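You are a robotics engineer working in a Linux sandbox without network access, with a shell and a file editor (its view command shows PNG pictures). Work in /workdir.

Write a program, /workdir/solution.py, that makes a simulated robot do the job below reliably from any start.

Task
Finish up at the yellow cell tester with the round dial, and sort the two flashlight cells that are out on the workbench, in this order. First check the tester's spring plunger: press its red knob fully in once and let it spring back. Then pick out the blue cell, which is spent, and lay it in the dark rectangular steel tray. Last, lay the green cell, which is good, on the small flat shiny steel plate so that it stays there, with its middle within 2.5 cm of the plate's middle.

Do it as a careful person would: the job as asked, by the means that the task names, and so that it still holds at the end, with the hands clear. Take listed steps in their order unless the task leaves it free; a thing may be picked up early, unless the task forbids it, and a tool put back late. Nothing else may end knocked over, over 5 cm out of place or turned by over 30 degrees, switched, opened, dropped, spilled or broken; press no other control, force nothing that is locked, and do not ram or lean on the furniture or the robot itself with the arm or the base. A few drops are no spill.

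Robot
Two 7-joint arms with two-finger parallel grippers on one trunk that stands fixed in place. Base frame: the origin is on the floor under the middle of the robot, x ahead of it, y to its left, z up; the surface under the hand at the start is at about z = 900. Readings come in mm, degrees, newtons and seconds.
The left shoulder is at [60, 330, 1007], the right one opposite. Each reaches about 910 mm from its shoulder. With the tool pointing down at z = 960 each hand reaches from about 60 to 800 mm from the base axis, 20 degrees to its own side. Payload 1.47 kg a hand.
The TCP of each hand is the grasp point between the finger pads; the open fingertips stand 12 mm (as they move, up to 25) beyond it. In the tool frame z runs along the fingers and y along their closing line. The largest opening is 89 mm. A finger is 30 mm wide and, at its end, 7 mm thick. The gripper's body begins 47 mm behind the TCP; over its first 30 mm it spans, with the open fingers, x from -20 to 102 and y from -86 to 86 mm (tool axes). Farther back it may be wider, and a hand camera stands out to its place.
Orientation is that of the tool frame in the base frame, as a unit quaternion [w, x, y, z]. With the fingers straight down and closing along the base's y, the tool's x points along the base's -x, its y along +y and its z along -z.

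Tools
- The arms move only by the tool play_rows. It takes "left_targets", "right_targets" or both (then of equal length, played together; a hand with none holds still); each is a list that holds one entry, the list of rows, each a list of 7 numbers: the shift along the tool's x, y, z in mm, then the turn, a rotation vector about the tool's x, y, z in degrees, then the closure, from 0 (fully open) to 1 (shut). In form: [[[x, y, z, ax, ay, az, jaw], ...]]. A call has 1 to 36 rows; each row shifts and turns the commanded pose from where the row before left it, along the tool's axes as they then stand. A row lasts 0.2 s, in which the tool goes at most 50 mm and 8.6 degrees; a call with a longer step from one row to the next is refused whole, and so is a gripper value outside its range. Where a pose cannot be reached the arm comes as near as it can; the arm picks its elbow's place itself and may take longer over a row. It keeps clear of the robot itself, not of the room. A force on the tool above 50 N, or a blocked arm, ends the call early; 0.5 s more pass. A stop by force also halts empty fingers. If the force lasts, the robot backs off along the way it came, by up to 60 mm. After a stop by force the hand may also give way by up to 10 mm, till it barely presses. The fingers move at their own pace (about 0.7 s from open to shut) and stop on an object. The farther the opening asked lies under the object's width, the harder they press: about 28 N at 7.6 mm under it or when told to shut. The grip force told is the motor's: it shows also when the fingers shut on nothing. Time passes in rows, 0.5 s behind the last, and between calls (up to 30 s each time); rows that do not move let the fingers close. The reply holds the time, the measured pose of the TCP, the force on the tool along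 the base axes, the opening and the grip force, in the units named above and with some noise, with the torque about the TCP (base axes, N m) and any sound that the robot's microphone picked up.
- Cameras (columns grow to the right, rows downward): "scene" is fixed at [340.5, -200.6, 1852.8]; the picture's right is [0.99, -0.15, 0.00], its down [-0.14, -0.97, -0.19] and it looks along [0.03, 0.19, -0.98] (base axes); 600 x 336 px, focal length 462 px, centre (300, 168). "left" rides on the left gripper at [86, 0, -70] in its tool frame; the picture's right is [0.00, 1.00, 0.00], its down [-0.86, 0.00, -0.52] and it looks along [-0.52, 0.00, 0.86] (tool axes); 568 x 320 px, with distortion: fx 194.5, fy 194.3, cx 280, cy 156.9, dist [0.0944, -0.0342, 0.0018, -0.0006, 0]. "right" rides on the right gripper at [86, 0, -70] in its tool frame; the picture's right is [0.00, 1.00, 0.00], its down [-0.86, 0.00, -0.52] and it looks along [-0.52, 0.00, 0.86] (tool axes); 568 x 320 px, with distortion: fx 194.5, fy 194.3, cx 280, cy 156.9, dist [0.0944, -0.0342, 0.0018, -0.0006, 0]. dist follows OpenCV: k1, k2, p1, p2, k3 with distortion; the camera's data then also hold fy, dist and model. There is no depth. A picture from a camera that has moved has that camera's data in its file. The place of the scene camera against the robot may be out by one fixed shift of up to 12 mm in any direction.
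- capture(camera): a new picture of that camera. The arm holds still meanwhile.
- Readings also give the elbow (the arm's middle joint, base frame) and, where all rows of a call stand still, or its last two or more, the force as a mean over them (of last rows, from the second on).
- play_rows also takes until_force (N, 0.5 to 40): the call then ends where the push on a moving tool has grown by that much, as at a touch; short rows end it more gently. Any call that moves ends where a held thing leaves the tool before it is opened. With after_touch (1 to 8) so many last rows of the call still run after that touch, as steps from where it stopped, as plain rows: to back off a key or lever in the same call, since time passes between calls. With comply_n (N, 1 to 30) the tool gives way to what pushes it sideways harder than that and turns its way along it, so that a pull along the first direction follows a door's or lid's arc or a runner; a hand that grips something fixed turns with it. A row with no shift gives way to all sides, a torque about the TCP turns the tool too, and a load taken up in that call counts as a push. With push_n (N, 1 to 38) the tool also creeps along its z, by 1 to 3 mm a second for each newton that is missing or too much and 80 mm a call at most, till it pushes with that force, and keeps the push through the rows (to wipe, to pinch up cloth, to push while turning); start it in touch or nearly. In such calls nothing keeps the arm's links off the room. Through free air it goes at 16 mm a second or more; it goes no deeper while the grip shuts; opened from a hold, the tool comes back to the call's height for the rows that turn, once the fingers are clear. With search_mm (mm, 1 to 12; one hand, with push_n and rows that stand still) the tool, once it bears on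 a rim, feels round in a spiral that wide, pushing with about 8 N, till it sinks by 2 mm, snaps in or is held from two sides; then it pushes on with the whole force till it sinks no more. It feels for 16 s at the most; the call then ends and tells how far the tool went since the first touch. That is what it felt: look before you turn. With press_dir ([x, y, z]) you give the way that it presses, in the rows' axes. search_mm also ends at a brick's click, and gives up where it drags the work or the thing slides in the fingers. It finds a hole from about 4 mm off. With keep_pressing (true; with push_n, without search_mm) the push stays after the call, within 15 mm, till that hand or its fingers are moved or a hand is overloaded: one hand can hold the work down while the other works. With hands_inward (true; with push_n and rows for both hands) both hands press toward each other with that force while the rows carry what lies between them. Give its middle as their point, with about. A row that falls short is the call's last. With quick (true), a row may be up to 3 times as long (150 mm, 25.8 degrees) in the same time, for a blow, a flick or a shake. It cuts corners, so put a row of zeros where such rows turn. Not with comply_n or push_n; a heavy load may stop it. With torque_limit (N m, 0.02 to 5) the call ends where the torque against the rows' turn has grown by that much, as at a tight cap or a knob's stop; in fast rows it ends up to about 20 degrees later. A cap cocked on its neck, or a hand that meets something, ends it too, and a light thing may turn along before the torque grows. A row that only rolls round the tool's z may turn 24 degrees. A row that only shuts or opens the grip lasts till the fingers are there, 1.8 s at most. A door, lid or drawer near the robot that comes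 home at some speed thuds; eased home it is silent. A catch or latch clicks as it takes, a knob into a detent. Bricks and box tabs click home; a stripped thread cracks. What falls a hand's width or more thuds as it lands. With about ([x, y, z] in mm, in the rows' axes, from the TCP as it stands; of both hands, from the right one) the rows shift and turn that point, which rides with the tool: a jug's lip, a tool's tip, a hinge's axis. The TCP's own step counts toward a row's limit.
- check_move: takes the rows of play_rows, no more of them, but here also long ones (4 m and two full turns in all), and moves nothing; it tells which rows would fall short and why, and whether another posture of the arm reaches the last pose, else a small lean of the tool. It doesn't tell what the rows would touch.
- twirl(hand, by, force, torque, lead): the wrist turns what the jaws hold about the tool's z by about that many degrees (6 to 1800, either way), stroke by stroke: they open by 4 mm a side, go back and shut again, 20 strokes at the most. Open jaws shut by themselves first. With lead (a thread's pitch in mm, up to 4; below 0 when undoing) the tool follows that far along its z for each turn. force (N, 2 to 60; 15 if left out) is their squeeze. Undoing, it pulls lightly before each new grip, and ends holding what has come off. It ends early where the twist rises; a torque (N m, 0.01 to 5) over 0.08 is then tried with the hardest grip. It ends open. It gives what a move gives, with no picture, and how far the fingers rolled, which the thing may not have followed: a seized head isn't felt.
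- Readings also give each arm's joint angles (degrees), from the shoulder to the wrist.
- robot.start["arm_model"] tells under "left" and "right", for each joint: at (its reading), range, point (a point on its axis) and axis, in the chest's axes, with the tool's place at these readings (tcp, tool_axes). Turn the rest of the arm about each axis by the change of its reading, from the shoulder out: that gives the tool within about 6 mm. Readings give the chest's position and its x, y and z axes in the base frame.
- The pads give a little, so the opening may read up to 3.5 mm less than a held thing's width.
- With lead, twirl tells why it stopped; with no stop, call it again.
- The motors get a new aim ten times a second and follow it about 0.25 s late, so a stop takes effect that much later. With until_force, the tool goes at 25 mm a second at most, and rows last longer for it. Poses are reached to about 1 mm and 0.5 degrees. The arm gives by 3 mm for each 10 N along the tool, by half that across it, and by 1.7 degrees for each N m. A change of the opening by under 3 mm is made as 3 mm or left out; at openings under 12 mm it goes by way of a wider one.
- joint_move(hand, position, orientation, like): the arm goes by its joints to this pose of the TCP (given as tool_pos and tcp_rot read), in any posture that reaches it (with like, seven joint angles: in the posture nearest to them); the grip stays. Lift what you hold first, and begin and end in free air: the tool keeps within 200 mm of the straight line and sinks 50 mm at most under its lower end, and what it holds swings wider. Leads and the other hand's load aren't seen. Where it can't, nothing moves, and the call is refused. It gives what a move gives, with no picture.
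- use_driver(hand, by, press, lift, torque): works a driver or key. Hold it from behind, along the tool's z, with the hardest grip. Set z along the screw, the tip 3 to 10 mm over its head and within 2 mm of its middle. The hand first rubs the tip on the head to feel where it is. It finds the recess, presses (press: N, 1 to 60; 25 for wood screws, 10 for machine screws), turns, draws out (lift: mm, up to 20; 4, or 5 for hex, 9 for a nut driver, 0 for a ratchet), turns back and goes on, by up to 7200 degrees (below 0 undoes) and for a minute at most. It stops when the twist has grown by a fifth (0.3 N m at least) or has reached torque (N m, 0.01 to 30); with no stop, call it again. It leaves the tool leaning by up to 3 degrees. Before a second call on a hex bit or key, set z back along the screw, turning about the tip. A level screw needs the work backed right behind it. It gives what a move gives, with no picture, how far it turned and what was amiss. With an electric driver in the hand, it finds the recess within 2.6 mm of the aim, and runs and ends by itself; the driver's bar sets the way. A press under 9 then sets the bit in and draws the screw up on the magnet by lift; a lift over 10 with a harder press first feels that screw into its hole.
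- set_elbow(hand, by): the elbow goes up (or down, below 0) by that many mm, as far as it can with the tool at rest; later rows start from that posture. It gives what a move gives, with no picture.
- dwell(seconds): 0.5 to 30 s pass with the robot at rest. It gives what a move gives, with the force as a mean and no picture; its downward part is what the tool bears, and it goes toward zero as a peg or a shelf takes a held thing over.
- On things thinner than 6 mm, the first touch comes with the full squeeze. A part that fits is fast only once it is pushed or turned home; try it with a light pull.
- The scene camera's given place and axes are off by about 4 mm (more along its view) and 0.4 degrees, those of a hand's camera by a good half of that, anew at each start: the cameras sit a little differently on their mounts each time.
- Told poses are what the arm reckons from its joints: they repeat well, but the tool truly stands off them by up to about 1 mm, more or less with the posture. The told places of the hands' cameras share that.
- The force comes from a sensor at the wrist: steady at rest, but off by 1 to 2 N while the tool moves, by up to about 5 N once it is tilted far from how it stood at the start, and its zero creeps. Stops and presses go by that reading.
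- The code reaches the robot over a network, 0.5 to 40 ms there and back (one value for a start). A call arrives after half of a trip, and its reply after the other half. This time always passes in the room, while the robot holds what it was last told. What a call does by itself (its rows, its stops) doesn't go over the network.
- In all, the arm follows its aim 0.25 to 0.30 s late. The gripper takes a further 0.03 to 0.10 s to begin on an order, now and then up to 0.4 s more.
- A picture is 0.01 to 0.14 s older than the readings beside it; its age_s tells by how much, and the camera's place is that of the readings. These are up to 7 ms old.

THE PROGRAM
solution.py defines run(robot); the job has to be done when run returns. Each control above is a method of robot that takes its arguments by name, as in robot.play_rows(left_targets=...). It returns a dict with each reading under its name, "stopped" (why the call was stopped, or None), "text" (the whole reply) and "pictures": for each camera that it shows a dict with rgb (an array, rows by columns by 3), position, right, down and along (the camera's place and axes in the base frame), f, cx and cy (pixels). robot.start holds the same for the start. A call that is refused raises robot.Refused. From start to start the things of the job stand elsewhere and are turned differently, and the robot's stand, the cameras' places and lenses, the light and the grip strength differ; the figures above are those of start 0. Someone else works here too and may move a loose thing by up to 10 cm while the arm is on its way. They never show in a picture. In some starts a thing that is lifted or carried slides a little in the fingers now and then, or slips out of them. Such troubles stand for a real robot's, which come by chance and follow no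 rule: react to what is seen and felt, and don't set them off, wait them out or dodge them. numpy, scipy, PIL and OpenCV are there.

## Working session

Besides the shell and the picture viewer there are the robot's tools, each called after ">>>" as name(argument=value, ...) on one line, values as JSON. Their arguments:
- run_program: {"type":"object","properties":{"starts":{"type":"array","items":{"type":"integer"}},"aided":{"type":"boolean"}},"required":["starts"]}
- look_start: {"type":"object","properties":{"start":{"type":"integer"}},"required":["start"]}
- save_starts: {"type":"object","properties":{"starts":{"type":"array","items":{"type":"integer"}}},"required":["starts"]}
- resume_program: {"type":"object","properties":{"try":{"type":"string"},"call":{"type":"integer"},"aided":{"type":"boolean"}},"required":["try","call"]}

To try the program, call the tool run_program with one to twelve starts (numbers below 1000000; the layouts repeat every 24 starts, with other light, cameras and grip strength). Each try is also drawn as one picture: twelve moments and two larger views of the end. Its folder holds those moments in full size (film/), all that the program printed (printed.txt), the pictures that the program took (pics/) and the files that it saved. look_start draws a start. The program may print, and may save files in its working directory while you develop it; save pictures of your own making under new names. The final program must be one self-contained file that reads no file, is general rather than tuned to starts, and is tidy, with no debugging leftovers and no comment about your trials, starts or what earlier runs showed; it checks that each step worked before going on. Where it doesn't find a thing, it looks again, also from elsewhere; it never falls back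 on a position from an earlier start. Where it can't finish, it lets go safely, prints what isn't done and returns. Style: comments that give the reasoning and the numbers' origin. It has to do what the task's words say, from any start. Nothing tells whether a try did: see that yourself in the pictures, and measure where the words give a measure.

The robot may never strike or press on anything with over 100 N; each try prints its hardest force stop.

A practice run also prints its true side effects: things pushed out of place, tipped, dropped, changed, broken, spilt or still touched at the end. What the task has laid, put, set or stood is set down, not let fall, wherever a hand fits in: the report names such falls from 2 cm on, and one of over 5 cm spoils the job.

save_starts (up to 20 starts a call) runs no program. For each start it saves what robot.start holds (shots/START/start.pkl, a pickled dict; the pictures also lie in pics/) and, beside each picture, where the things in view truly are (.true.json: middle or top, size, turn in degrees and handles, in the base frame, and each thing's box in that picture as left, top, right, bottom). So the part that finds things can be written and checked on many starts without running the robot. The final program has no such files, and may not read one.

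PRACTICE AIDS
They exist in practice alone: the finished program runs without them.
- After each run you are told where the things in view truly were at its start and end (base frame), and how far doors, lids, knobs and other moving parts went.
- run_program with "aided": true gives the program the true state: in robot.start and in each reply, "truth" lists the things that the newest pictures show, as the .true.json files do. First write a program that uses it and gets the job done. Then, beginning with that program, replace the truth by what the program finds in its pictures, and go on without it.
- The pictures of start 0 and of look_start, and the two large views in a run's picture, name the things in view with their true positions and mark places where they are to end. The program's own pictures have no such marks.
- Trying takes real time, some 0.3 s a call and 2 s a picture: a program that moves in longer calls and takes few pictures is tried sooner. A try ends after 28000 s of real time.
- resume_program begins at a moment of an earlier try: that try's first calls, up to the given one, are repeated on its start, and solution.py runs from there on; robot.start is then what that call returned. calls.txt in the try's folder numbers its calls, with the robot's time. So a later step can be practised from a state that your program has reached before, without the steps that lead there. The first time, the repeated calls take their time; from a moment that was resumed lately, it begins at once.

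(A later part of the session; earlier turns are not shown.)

>>> run_program(starts=[7010,8019,9028,10037,11048,12057])

```text
start 7010: the program ran to its end; ended at 168 s after 100 calls; force stops 0; side effects: none; picture: runs/025_start7010/film.png
truly, at the start (base frame, mm): cell tester plunger middle [580.0, -77.0, 920.0], slid to -0.0 (shut 0.0, open 12.0); loose blue cell middle [572.0, -10.0, 928.0], turned -180.0 degrees; steel parts dish middle [388.0, -123.0, 915.0], turned 128.0 degrees; loose green cell middle [551.0, 133.0, 912.0], turned 90.0 degrees; steel plate middle [491.0, 234.0, 906.0], turned 85.0 degrees; dry wheel bearing middle [400.0, -350.0, 909.0], turned 90.0 degrees; thirteen millimetre wrench middle [280.0, -350.0, 902.0], turned 90.0 degrees; idler arm bushing middle [640.0, -350.0, 928.0], slid to 0.0 (shut 0.0, open 12.0); work light switch middle [421.0, 479.0, 933.0], turned to -24.0 degrees (shut -24.0, open 24.0); hub lug nut middle [700.0, 84.0, 917.0], turned 90.0 degrees; idler arm middle [655.0, -389.0, 915.0], turned -70.0 degrees
truly, at the end (base frame, mm): cell tester plunger middle [580.0, -77.0, 920.0], slid to -0.0 (shut 0.0, open 12.0); loose blue cell middle [387.0, -121.0, 915.0], turned 178.0 degrees; steel parts dish middle [388.0, -123.0, 915.0], turned 128.0 degrees; loose green cell middle [490.0, 234.0, 924.0], turned 105.0 degrees; steel plate middle [491.0, 234.0, 906.0], turned 85.0 degrees; dry wheel bearing middle [400.0, -350.0, 909.0], turned 90.0 degrees; thirteen millimetre wrench middle [280.0, -350.0, 902.0], turned 90.0 degrees; work light switch middle [421.0, 479.0, 933.0], turned to -24.0 degrees (shut -24.0, open 24.0); door remote door button middle [309.0, -543.0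, 926.0], slid to -0.0 (shut 0.0, open 5.0); work light middle [380.0, 550.0, 933.0], turned -180.0 degrees; door remote middle [320.0, -540.0, 910.0], turned 105.0 degrees; idler arm bushing middle [640.0, -350.0, 928.0], slid to 0.0 (shut 0.0, open 12.0); flat light pack middle [380.0, 676.0, 933.0], turned -180.0 degrees; idler arm middle [655.0, -389.0, 915.0], turned -70.0 degrees; blue shop rag middle [615.0, -518.0, 912.0], its own corners [[668.0, -581.0, 903.0], [673.0, -571.0, 909.0], [689.0, -561.0, 910.0], [668.0, -580.0, 919.0]], 29% lying open
truly, parts that move: cell tester plunger slides from 0 (shut) to 12 (open) mm: -0 at the start, -0 to 12 on the way, -0 at the end; idler arm bushing slides from 0 (shut) to 12 (open) mm: 0 at the start, 0 to 0 on the way, 0 at the end; work light switch turns from -24 (shut) to 24 (open) degrees: -24 at the start, -24 to -24 on the way, -24 at the end; bearing packer ram slides from 0 (shut) to 42 (open) mm: -0 at the start, -0 to -0 on the way, -0 at the end; line winder crank turns from 0 (shut) to 360 (open) degrees: 0 at the start, 0 to 0 on the way, 0 at the end; heat gun trigger slides from 0 (shut) to 9 (open) mm: -0 at the start, -0 to -0 on the way, -0 at the end; door remote door button slides from 0 (shut) to 5 (open) mm: -0 at the start, -0 to -0 on the way, -0 at the end
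Trouble: the blue cell slipped out of the fingers.
Trouble: the green cell slipped out of the fingers.
Done.

start 8019: the program ran to its end; ended at 115 s after 67 calls; force stops 0; side effects: none; picture: runs/025_start8019/film.png
truly, at the start (base frame, mm): cell tester plunger middle [580.0, -177.0, 920.0], slid to -0.0 (shut 0.0, open 12.0); loose blue cell middle [572.0, -110.0, 928.0], turned -180.0 degrees; steel parts dish middle [325.0, -170.0, 915.0], turned 123.0 degrees; loose green cell middle [481.0, 19.0, 912.0], turned 90.0 degrees; steel plate middle [313.0, 28.0, 906.0], turned 171.0 degrees; thirteen millimetre wrench middle [280.0, -451.0, 902.0], turned 90.0 degrees; dry wheel bearing middle [400.0, -450.0, 909.0], turned 90.0 degrees; work light switch middle [421.0, 379.0, 933.0], turned to -24.0 degrees (shut -24.0, open 24.0); hub lug nut middle [734.0, 30.0, 917.0], turned 90.0 degrees; work light middle [380.0, 450.0, 933.0], turned -180.0 degrees
truly, at the end (base frame, mm): cell tester plunger middle [580.0, -177.0, 920.0], slid to -0.0 (shut 0.0, open 12.0); loose blue cell middle [322.0, -168.0, 915.0], turned -179.0 degrees; steel parts dish middle [325.0, -170.0, 915.0], turned 123.0 degrees; loose green cell middle [312.0, 25.0, 924.0], turned 90.0 degrees; steel plate middle [313.0, 28.0, 906.0], turned 171.0 degrees; work light switch middle [421.0, 379.0, 933.0], turned to -24.0 degrees (shut -24.0, open 24.0); work light middle [380.0, 450.0, 933.0], turned -180.0 degrees; dry wheel bearing middle [400.0, -450.0, 909.0], turned 90.0 degrees; thirteen millimetre wrench middle [280.0, -451.0, 902.0], turned 90.0 degrees; flat light pack middle [380.0, 575.0, 933.0], turned -180.0 degrees; door remote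 door button middle [308.0, -643.0, 926.0], slid to -0.0 (shut 0.0, open 5.0); door remote middle [320.0, -640.0, 910.0], turned 105.0 degrees; idler arm bushing middle [640.0, -450.0, 928.0], slid to 0.0 (shut 0.0, open 12.0); idler arm middle [654.0, -489.0, 915.0], turned -70.0 degrees
truly, parts that move: cell tester plunger slides from 0 (shut) to 12 (open) mm: -0 at the start, -0 to 12 on the way, -0 at the end; work light switch turns from -24 (shut) to 24 (open) degrees: -24 at the start, -24 to -24 on the way, -24 at the end; bench cabinet middle first drawer slides from 0 (shut) to 294 (open) mm: 0 at the start, 0 to 0 on the way, 0 at the end; bearing packer ram slides from 0 (shut) to 42 (open) mm: -0 at the start, -0 to -0 on the way, -0 at the end; idler arm bushing slides from 0 (shut) to 12 (open) mm: 0 at the start, 0 to 0 on the way, 0 at the end; bench cabinet right first drawer slides from 0 (shut) to 294 (open) mm: 0 at the start, 0 to 0 on the way, 0 at the end; door remote door button slides from 0 (shut) to 5 (open) mm: -0 at the start, -0 to -0 on the way, -0 at the end
Done.

start 9028: the program ran to its end; ended at 115 s after 68 calls; force stops 0; side effects: none; picture: runs/025_start9028/film.png
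truly, at the start (base frame, mm): cell tester plunger middle [630.0, -127.0, 920.0], slid to -0.0 (shut 0.0, open 12.0); loose blue cell middle [622.0, -60.0, 928.0], turned -180.0 degrees; steel parts dish middle [427.0, -164.0, 915.0], turned 97.0 degrees; loose green cell middle [498.0, -17.0, 912.0], turned 90.0 degrees; steel plate middle [493.0, 212.0, 906.0], turned 49.0 degrees; thirteen millimetre wrench middle [330.0, -400.0, 902.0], turned 90.0 degrees; dry wheel bearing middle [450.0, -400.0, 909.0], turned 90.0 degrees; work light switch middle [471.0, 429.0, 933.0], turned to -24.0 degrees (shut -24.0, open 24.0); bench cabinet right first drawer middle [443.0, -240.0, 743.0], slid to 0.0 (shut 0.0, open 294.0)
truly, at the end (base frame, mm): cell tester plunger middle [630.0, -127.0, 920.0], slid to -0.0 (shut 0.0, open 12.0); loose blue cell middle [429.0, -163.0, 915.0], turned -180.0 degrees; steel parts dish middle [427.0, -164.0, 915.0], turned 97.0 degrees; loose green cell middle [493.0, 212.0, 924.0], turned 106.0 degrees; steel plate middle [493.0, 212.0, 906.0], turned 49.0 degrees; thirteen millimetre wrench middle [330.0, -400.0, 902.0], turned 90.0 degrees; work light switch middle [471.0, 429.0, 933.0], turned to -24.0 degrees (shut -24.0, open 24.0); dry wheel bearing middle [450.0, -400.0, 909.0], turned 90.0 degrees; work light middle [430.0, 500.0, 933.0], turned -180.0 degrees; door remote door button middle [359.0, -593.0, 926.0], slid to -0.0 (shut 0.0, open 5.0); door remote middle [370.0, -590.0, 910.0], turned 105.0 degrees; flat light pack middle [430.0, 626.0, 933.0], turned -180.0 degrees; idler arm bushing middle [690.0, -400.0, 928.0], slid to 0.0 (shut 0.0, open 12.0)
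truly, parts that move: cell tester plunger slides from 0 (shut) to 12 (open) mm: -0 at the start, -0 to 12 on the way, -0 at the end; work light switch turns from -24 (shut) to 24 (open) degrees: -24 at the start, -24 to -24 on the way, -24 at the end; bench cabinet right first drawer slides from 0 (shut) to 294 (open) mm: 0 at the start, 0 to 0 on the way, 0 at the end; idler arm bushing slides from 0 (shut) to 12 (open) mm: 0 at the start, 0 to 0 on the way, 0 at the end; bearing packer ram slides from 0 (shut) to 42 (open) mm: -0 at the start, -0 to -0 on the way, -0 at the end; door remote door button slides from 0 (shut) to 5 (open) mm: -0 at the start, -0 to -0 on the way, -0 at the end; heat gun trigger slides from 0 (shut) to 9 (open) mm: -0 at the start, -0 to -0 on the way, -0 at the end
Done.

start 10037: the program ran to its end; ended at 118 s after 67 calls; force stops 0; side effects: none; picture: runs/025_start10037/film.png
truly, at the start (base frame, mm): cell tester plunger middle [580.0, -127.0, 920.0], slid to -0.0 (shut 0.0, open 12.0); loose blue cell middle [572.0, -60.0, 928.0], turned -180.0 degrees; steel parts dish middle [346.0, -133.0, 915.0], turned -138.0 degrees; loose green cell middle [440.0, 129.0, 912.0], turned 90.0 degrees; steel plate middle [521.0, 144.0, 906.0], turned -98.0 degrees; dry wheel bearing middle [400.0, -400.0, 909.0], turned 90.0 degrees; thirteen millimetre wrench middle [280.0, -400.0, 902.0], turned 90.0 degrees; hub lug nut middle [632.0, 80.0, 917.0], turned 90.0 degrees; work light switch middle [421.0, 429.0, 933.0], turned to -24.0 degrees (shut -24.0, open 24.0); work light middle [380.0, 500.0, 933.0], turned -180.0 degrees; idler arm bushing middle [640.0, -400.0, 928.0], slid to 0.0 (shut 0.0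, open 12.0)
truly, at the end (base frame, mm): cell tester plunger middle [580.0, -127.0, 920.0], slid to -0.0 (shut 0.0, open 12.0); loose blue cell middle [344.0, -132.0, 915.0], turned -180.0 degrees; steel parts dish middle [346.0, -133.0, 915.0], turned -138.0 degrees; loose green cell middle [520.0, 142.0, 924.0], turned 90.0 degrees; steel plate middle [521.0, 144.0, 906.0], turned -98.0 degrees; work light switch middle [421.0, 429.0, 933.0], turned to -24.0 degrees (shut -24.0, open 24.0); dry wheel bearing middle [400.0, -400.0, 909.0], turned 90.0 degrees; thirteen millimetre wrench middle [280.0, -400.0, 902.0], turned 90.0 degrees; work light middle [380.0, 500.0, 933.0], turned -180.0 degrees; door remote door button middle [309.0, -593.0, 926.0], slid to -0.0 (shut 0.0, open 5.0); door remote middle [320.0, -590.0, 910.0], turned 105.0 degrees; flat light pack middle [380.0, 626.0, 933.0], turned -180.0 degrees; idler arm bushing middle [640.0, -400.0, 928.0], slid to 0.0 (shut 0.0, open 12.0); idler arm middle [655.0, -439.0, 915.0], turned -70.0 degrees; blue shop rag middle [615.0, -568.0, 912.0], its own corners [[668.0, -631.0, 903.0], [673.0, -621.0, 909.0], [689.0, -611.0, 910.0], [668.0, -630.0, 919.0]], 29% lying open
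truly, parts that move: cell tester plunger slides from 0 (shut) to 12 (open) mm: -0 at the start, -0 to 12 on the way, -0 at the end; work light switch turns from -24 (shut) to 24 (open) degrees: -24 at the start, -24 to -24 on the way, -24 at the end; idler arm bushing slides from 0 (shut) to 12 (open) mm: 0 at the start, 0 to 0 on the way, 0 at the end; bearing packer ram slides from 0 (shut) to 42 (open) mm: -0 at the start, -0 to -0 on the way, -0 at the end; door remote door button slides from 0 (shut) to 5 (open) mm: -0 at the start, -0 to -0 on the way, -0 at the end; line winder crank turns from 0 (shut) to 360 (open) degrees: 0 at the start, 0 to 0 on the way, 0 at the end; heat gun trigger slides from 0 (shut) to 9 (open) mm: -0 at the start, -0 to -0 on the way, -0 at the end
Done.

start 11048: the program ran to its end; ended at 205 s after 114 calls; force stops 0; side effects: none; picture: runs/025_start11048/film.png
truly, at the start (base frame, mm): cell tester plunger middle [630.0, -77.0, 920.0], slid to -0.0 (shut 0.0, open 12.0); loose blue cell middle [622.0, -10.0, 928.0], turned -180.0 degrees; steel parts dish middle [483.0, -127.0, 915.0], turned 101.0 degrees; loose green cell middle [597.0, 168.0, 912.0], turned 90.0 degrees; steel plate middle [456.0, 268.0, 906.0], turned -106.0 degrees; thirteen millimetre wrench middle [330.0, -350.0, 902.0], turned 90.0 degrees; dry wheel bearing middle [450.0, -350.0, 909.0], turned 90.0 degrees; work light switch middle [471.0, 479.0, 933.0], turned to -24.0 degrees (shut -24.0, open 24.0); bench cabinet right first drawer middle [443.0, -190.0, 743.0], slid to 0.0 (shut 0.0, open 294.0); hub lug nut middle [694.0, 130.0, 917.0], turned 90.0 degrees
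truly, at the end (base frame, mm): cell tester plunger middle [630.0, -77.0, 920.0], slid to -0.0 (shut 0.0, open 12.0); loose blue cell middle [483.0, -125.0, 915.0], turned 177.0 degrees; steel parts dish middle [483.0, -127.0, 915.0], turned 101.0 degrees; loose green cell middle [456.0, 269.0, 924.0], turned 104.0 degrees; steel plate middle [456.0, 268.0, 906.0], turned -106.0 degrees; thirteen millimetre wrench middle [330.0, -350.0, 902.0], turned 90.0 degrees; dry wheel bearing middle [450.0, -350.0, 909.0], turned 90.0 degrees; work light switch middle [471.0, 479.0, 933.0], turned to -24.0 degrees (shut -24.0, open 24.0); door remote door button middle [359.0, -543.0, 926.0], slid to -0.0 (shut 0.0, open 5.0); work light middle [430.0, 550.0, 933.0], turned -180.0 degrees; door remote middle [370.0, -540.0, 910.0], turned 105.0 degrees; flat light pack middle [430.0, 676.0, 933.0], turned -180.0 degrees; idler arm bushing middle [690.0, -350.0, 928.0], slid to 0.0 (shut 0.0, open 12.0)
truly, parts that move: cell tester plunger slides from 0 (shut) to 12 (open) mm: -0 at the start, -0 to 12 on the way, -0 at the end; work light switch turns from -24 (shut) to 24 (open) degrees: -24 at the start, -24 to -24 on the way, -24 at the end; bench cabinet right first drawer slides from 0 (shut) to 294 (open) mm: 0 at the start, 0 to 0 on the way, 0 at the end; bearing packer ram slides from 0 (shut) to 42 (open) mm: -0 at the start, -0 to -0 on the way, -0 at the end; idler arm bushing slides from 0 (shut) to 12 (open) mm: 0 at the start, 0 to 0 on the way, 0 at the end; bench cabinet right second drawer slides from 0 (shut) to 294 (open) mm: 0 at the start, 0 to 0 on the way, 0 at the end; door remote door button slides from 0 (shut) to 5 (open) mm: -0 at the start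, -0 to -0 on the way, -0 at the end; heat gun trigger slides from 0 (shut) to 9 (open) mm: -0 at the start, -0 to -0 on the way, -0 at the end
Trouble: the blue cell slipped out of the fingers.
Trouble: the blue cell slipped out of the fingers.
Trouble: the blue cell slipped out of the fingers.
Done.

start 12057: the program ran to its end; ended at 114 s after 69 calls; force stops 0; side effects: none; picture: runs/025_start12057/film.png
truly, at the start (base frame, mm): cell tester plunger middle [580.0, -27.0, 920.0], slid to -0.0 (shut 0.0, open 12.0); loose blue cell middle [572.0, 40.0, 928.0], turned -180.0 degrees; steel parts dish middle [443.0, -85.0, 915.0], turned -105.0 degrees; loose green cell middle [524.0, 105.0, 912.0], turned 90.0 degrees; steel plate middle [334.0, 101.0, 906.0], turned 138.0 degrees; dry wheel bearing middle [400.0, -300.0, 909.0], turned 90.0 degrees; thirteen millimetre wrench middle [280.0, -300.0, 902.0], turned 90.0 degrees; idler arm bushing middle [640.0, -300.0, 928.0], slid to 0.0 (shut 0.0, open 12.0); hub lug nut middle [700.0, 109.0, 917.0], turned 90.0 degrees; door remote door button middle [309.0, -493.0, 926.0], slid to -0.0 (shut 0.0, open 5.0); door remote middle [320.0, -490.0, 910.0], turned 105.0 degrees
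truly, at the end (base frame, mm): cell tester plunger middle [580.0, -27.0, 920.0], slid to -0.0 (shut 0.0, open 12.0); loose blue cell middle [439.0, -83.0, 915.0], turned -180.0 degrees; steel parts dish middle [443.0, -85.0, 915.0], turned -105.0 degrees; loose green cell middle [334.0, 98.0, 924.0], turned 88.0 degrees; steel plate middle [334.0, 101.0, 906.0], turned 138.0 degrees; dry wheel bearing middle [400.0, -300.0, 909.0], turned 90.0 degrees; door remote door button middle [309.0, -493.0, 926.0], slid to -0.0 (shut 0.0, open 5.0); thirteen millimetre wrench middle [280.0, -300.0, 902.0], turned 90.0 degrees; door remote middle [320.0, -490.0, 910.0], turned 105.0 degrees; work light middle [380.0, 600.0, 933.0], turned -180.0 degrees; idler arm bushing middle [640.0, -300.0, 928.0], slid to 0.0 (shut 0.0, open 12.0); blue shop rag middle [615.0, -468.0, 912.0], its own corners [[668.0, -531.0, 903.0], [673.0, -521.0, 909.0], [689.0, -511.0, 910.0], [668.0, -530.0, 919.0]], 29% lying open; idler arm middle [654.0, -339.0, 915.0], turned -70.0 degrees; flat light pack middle [380.0, 726.0, 933.0], turned -180.0 degrees
truly, parts that move: cell tester plunger slides from 0 (shut) to 12 (open) mm: -0 at the start, -0 to 12 on the way, -0 at the end; idler arm bushing slides from 0 (shut) to 12 (open) mm: 0 at the start, 0 to 0 on the way, 0 at the end; door remote door button slides from 0 (shut) to 5 (open) mm: -0 at the start, -0 to -0 on the way, -0 at the end; work light switch turns from -24 (shut) to 24 (open) degrees: -24 at the start, -24 to -24 on the way, -24 at the end; bearing packer ram slides from 0 (shut) to 42 (open) mm: -0 at the start, -0 to -0 on the way, -0 at the end; bench cabinet right first drawer slides from 0 (shut) to 294 (open)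 mm: 0 at the start, 0 to 0 on the way, 0 at the end; bench cabinet right second drawer slides from 0 (shut) to 294 (open) mm: 0 at the start, 0 to 0 on the way, 0 at the end
Done.
```

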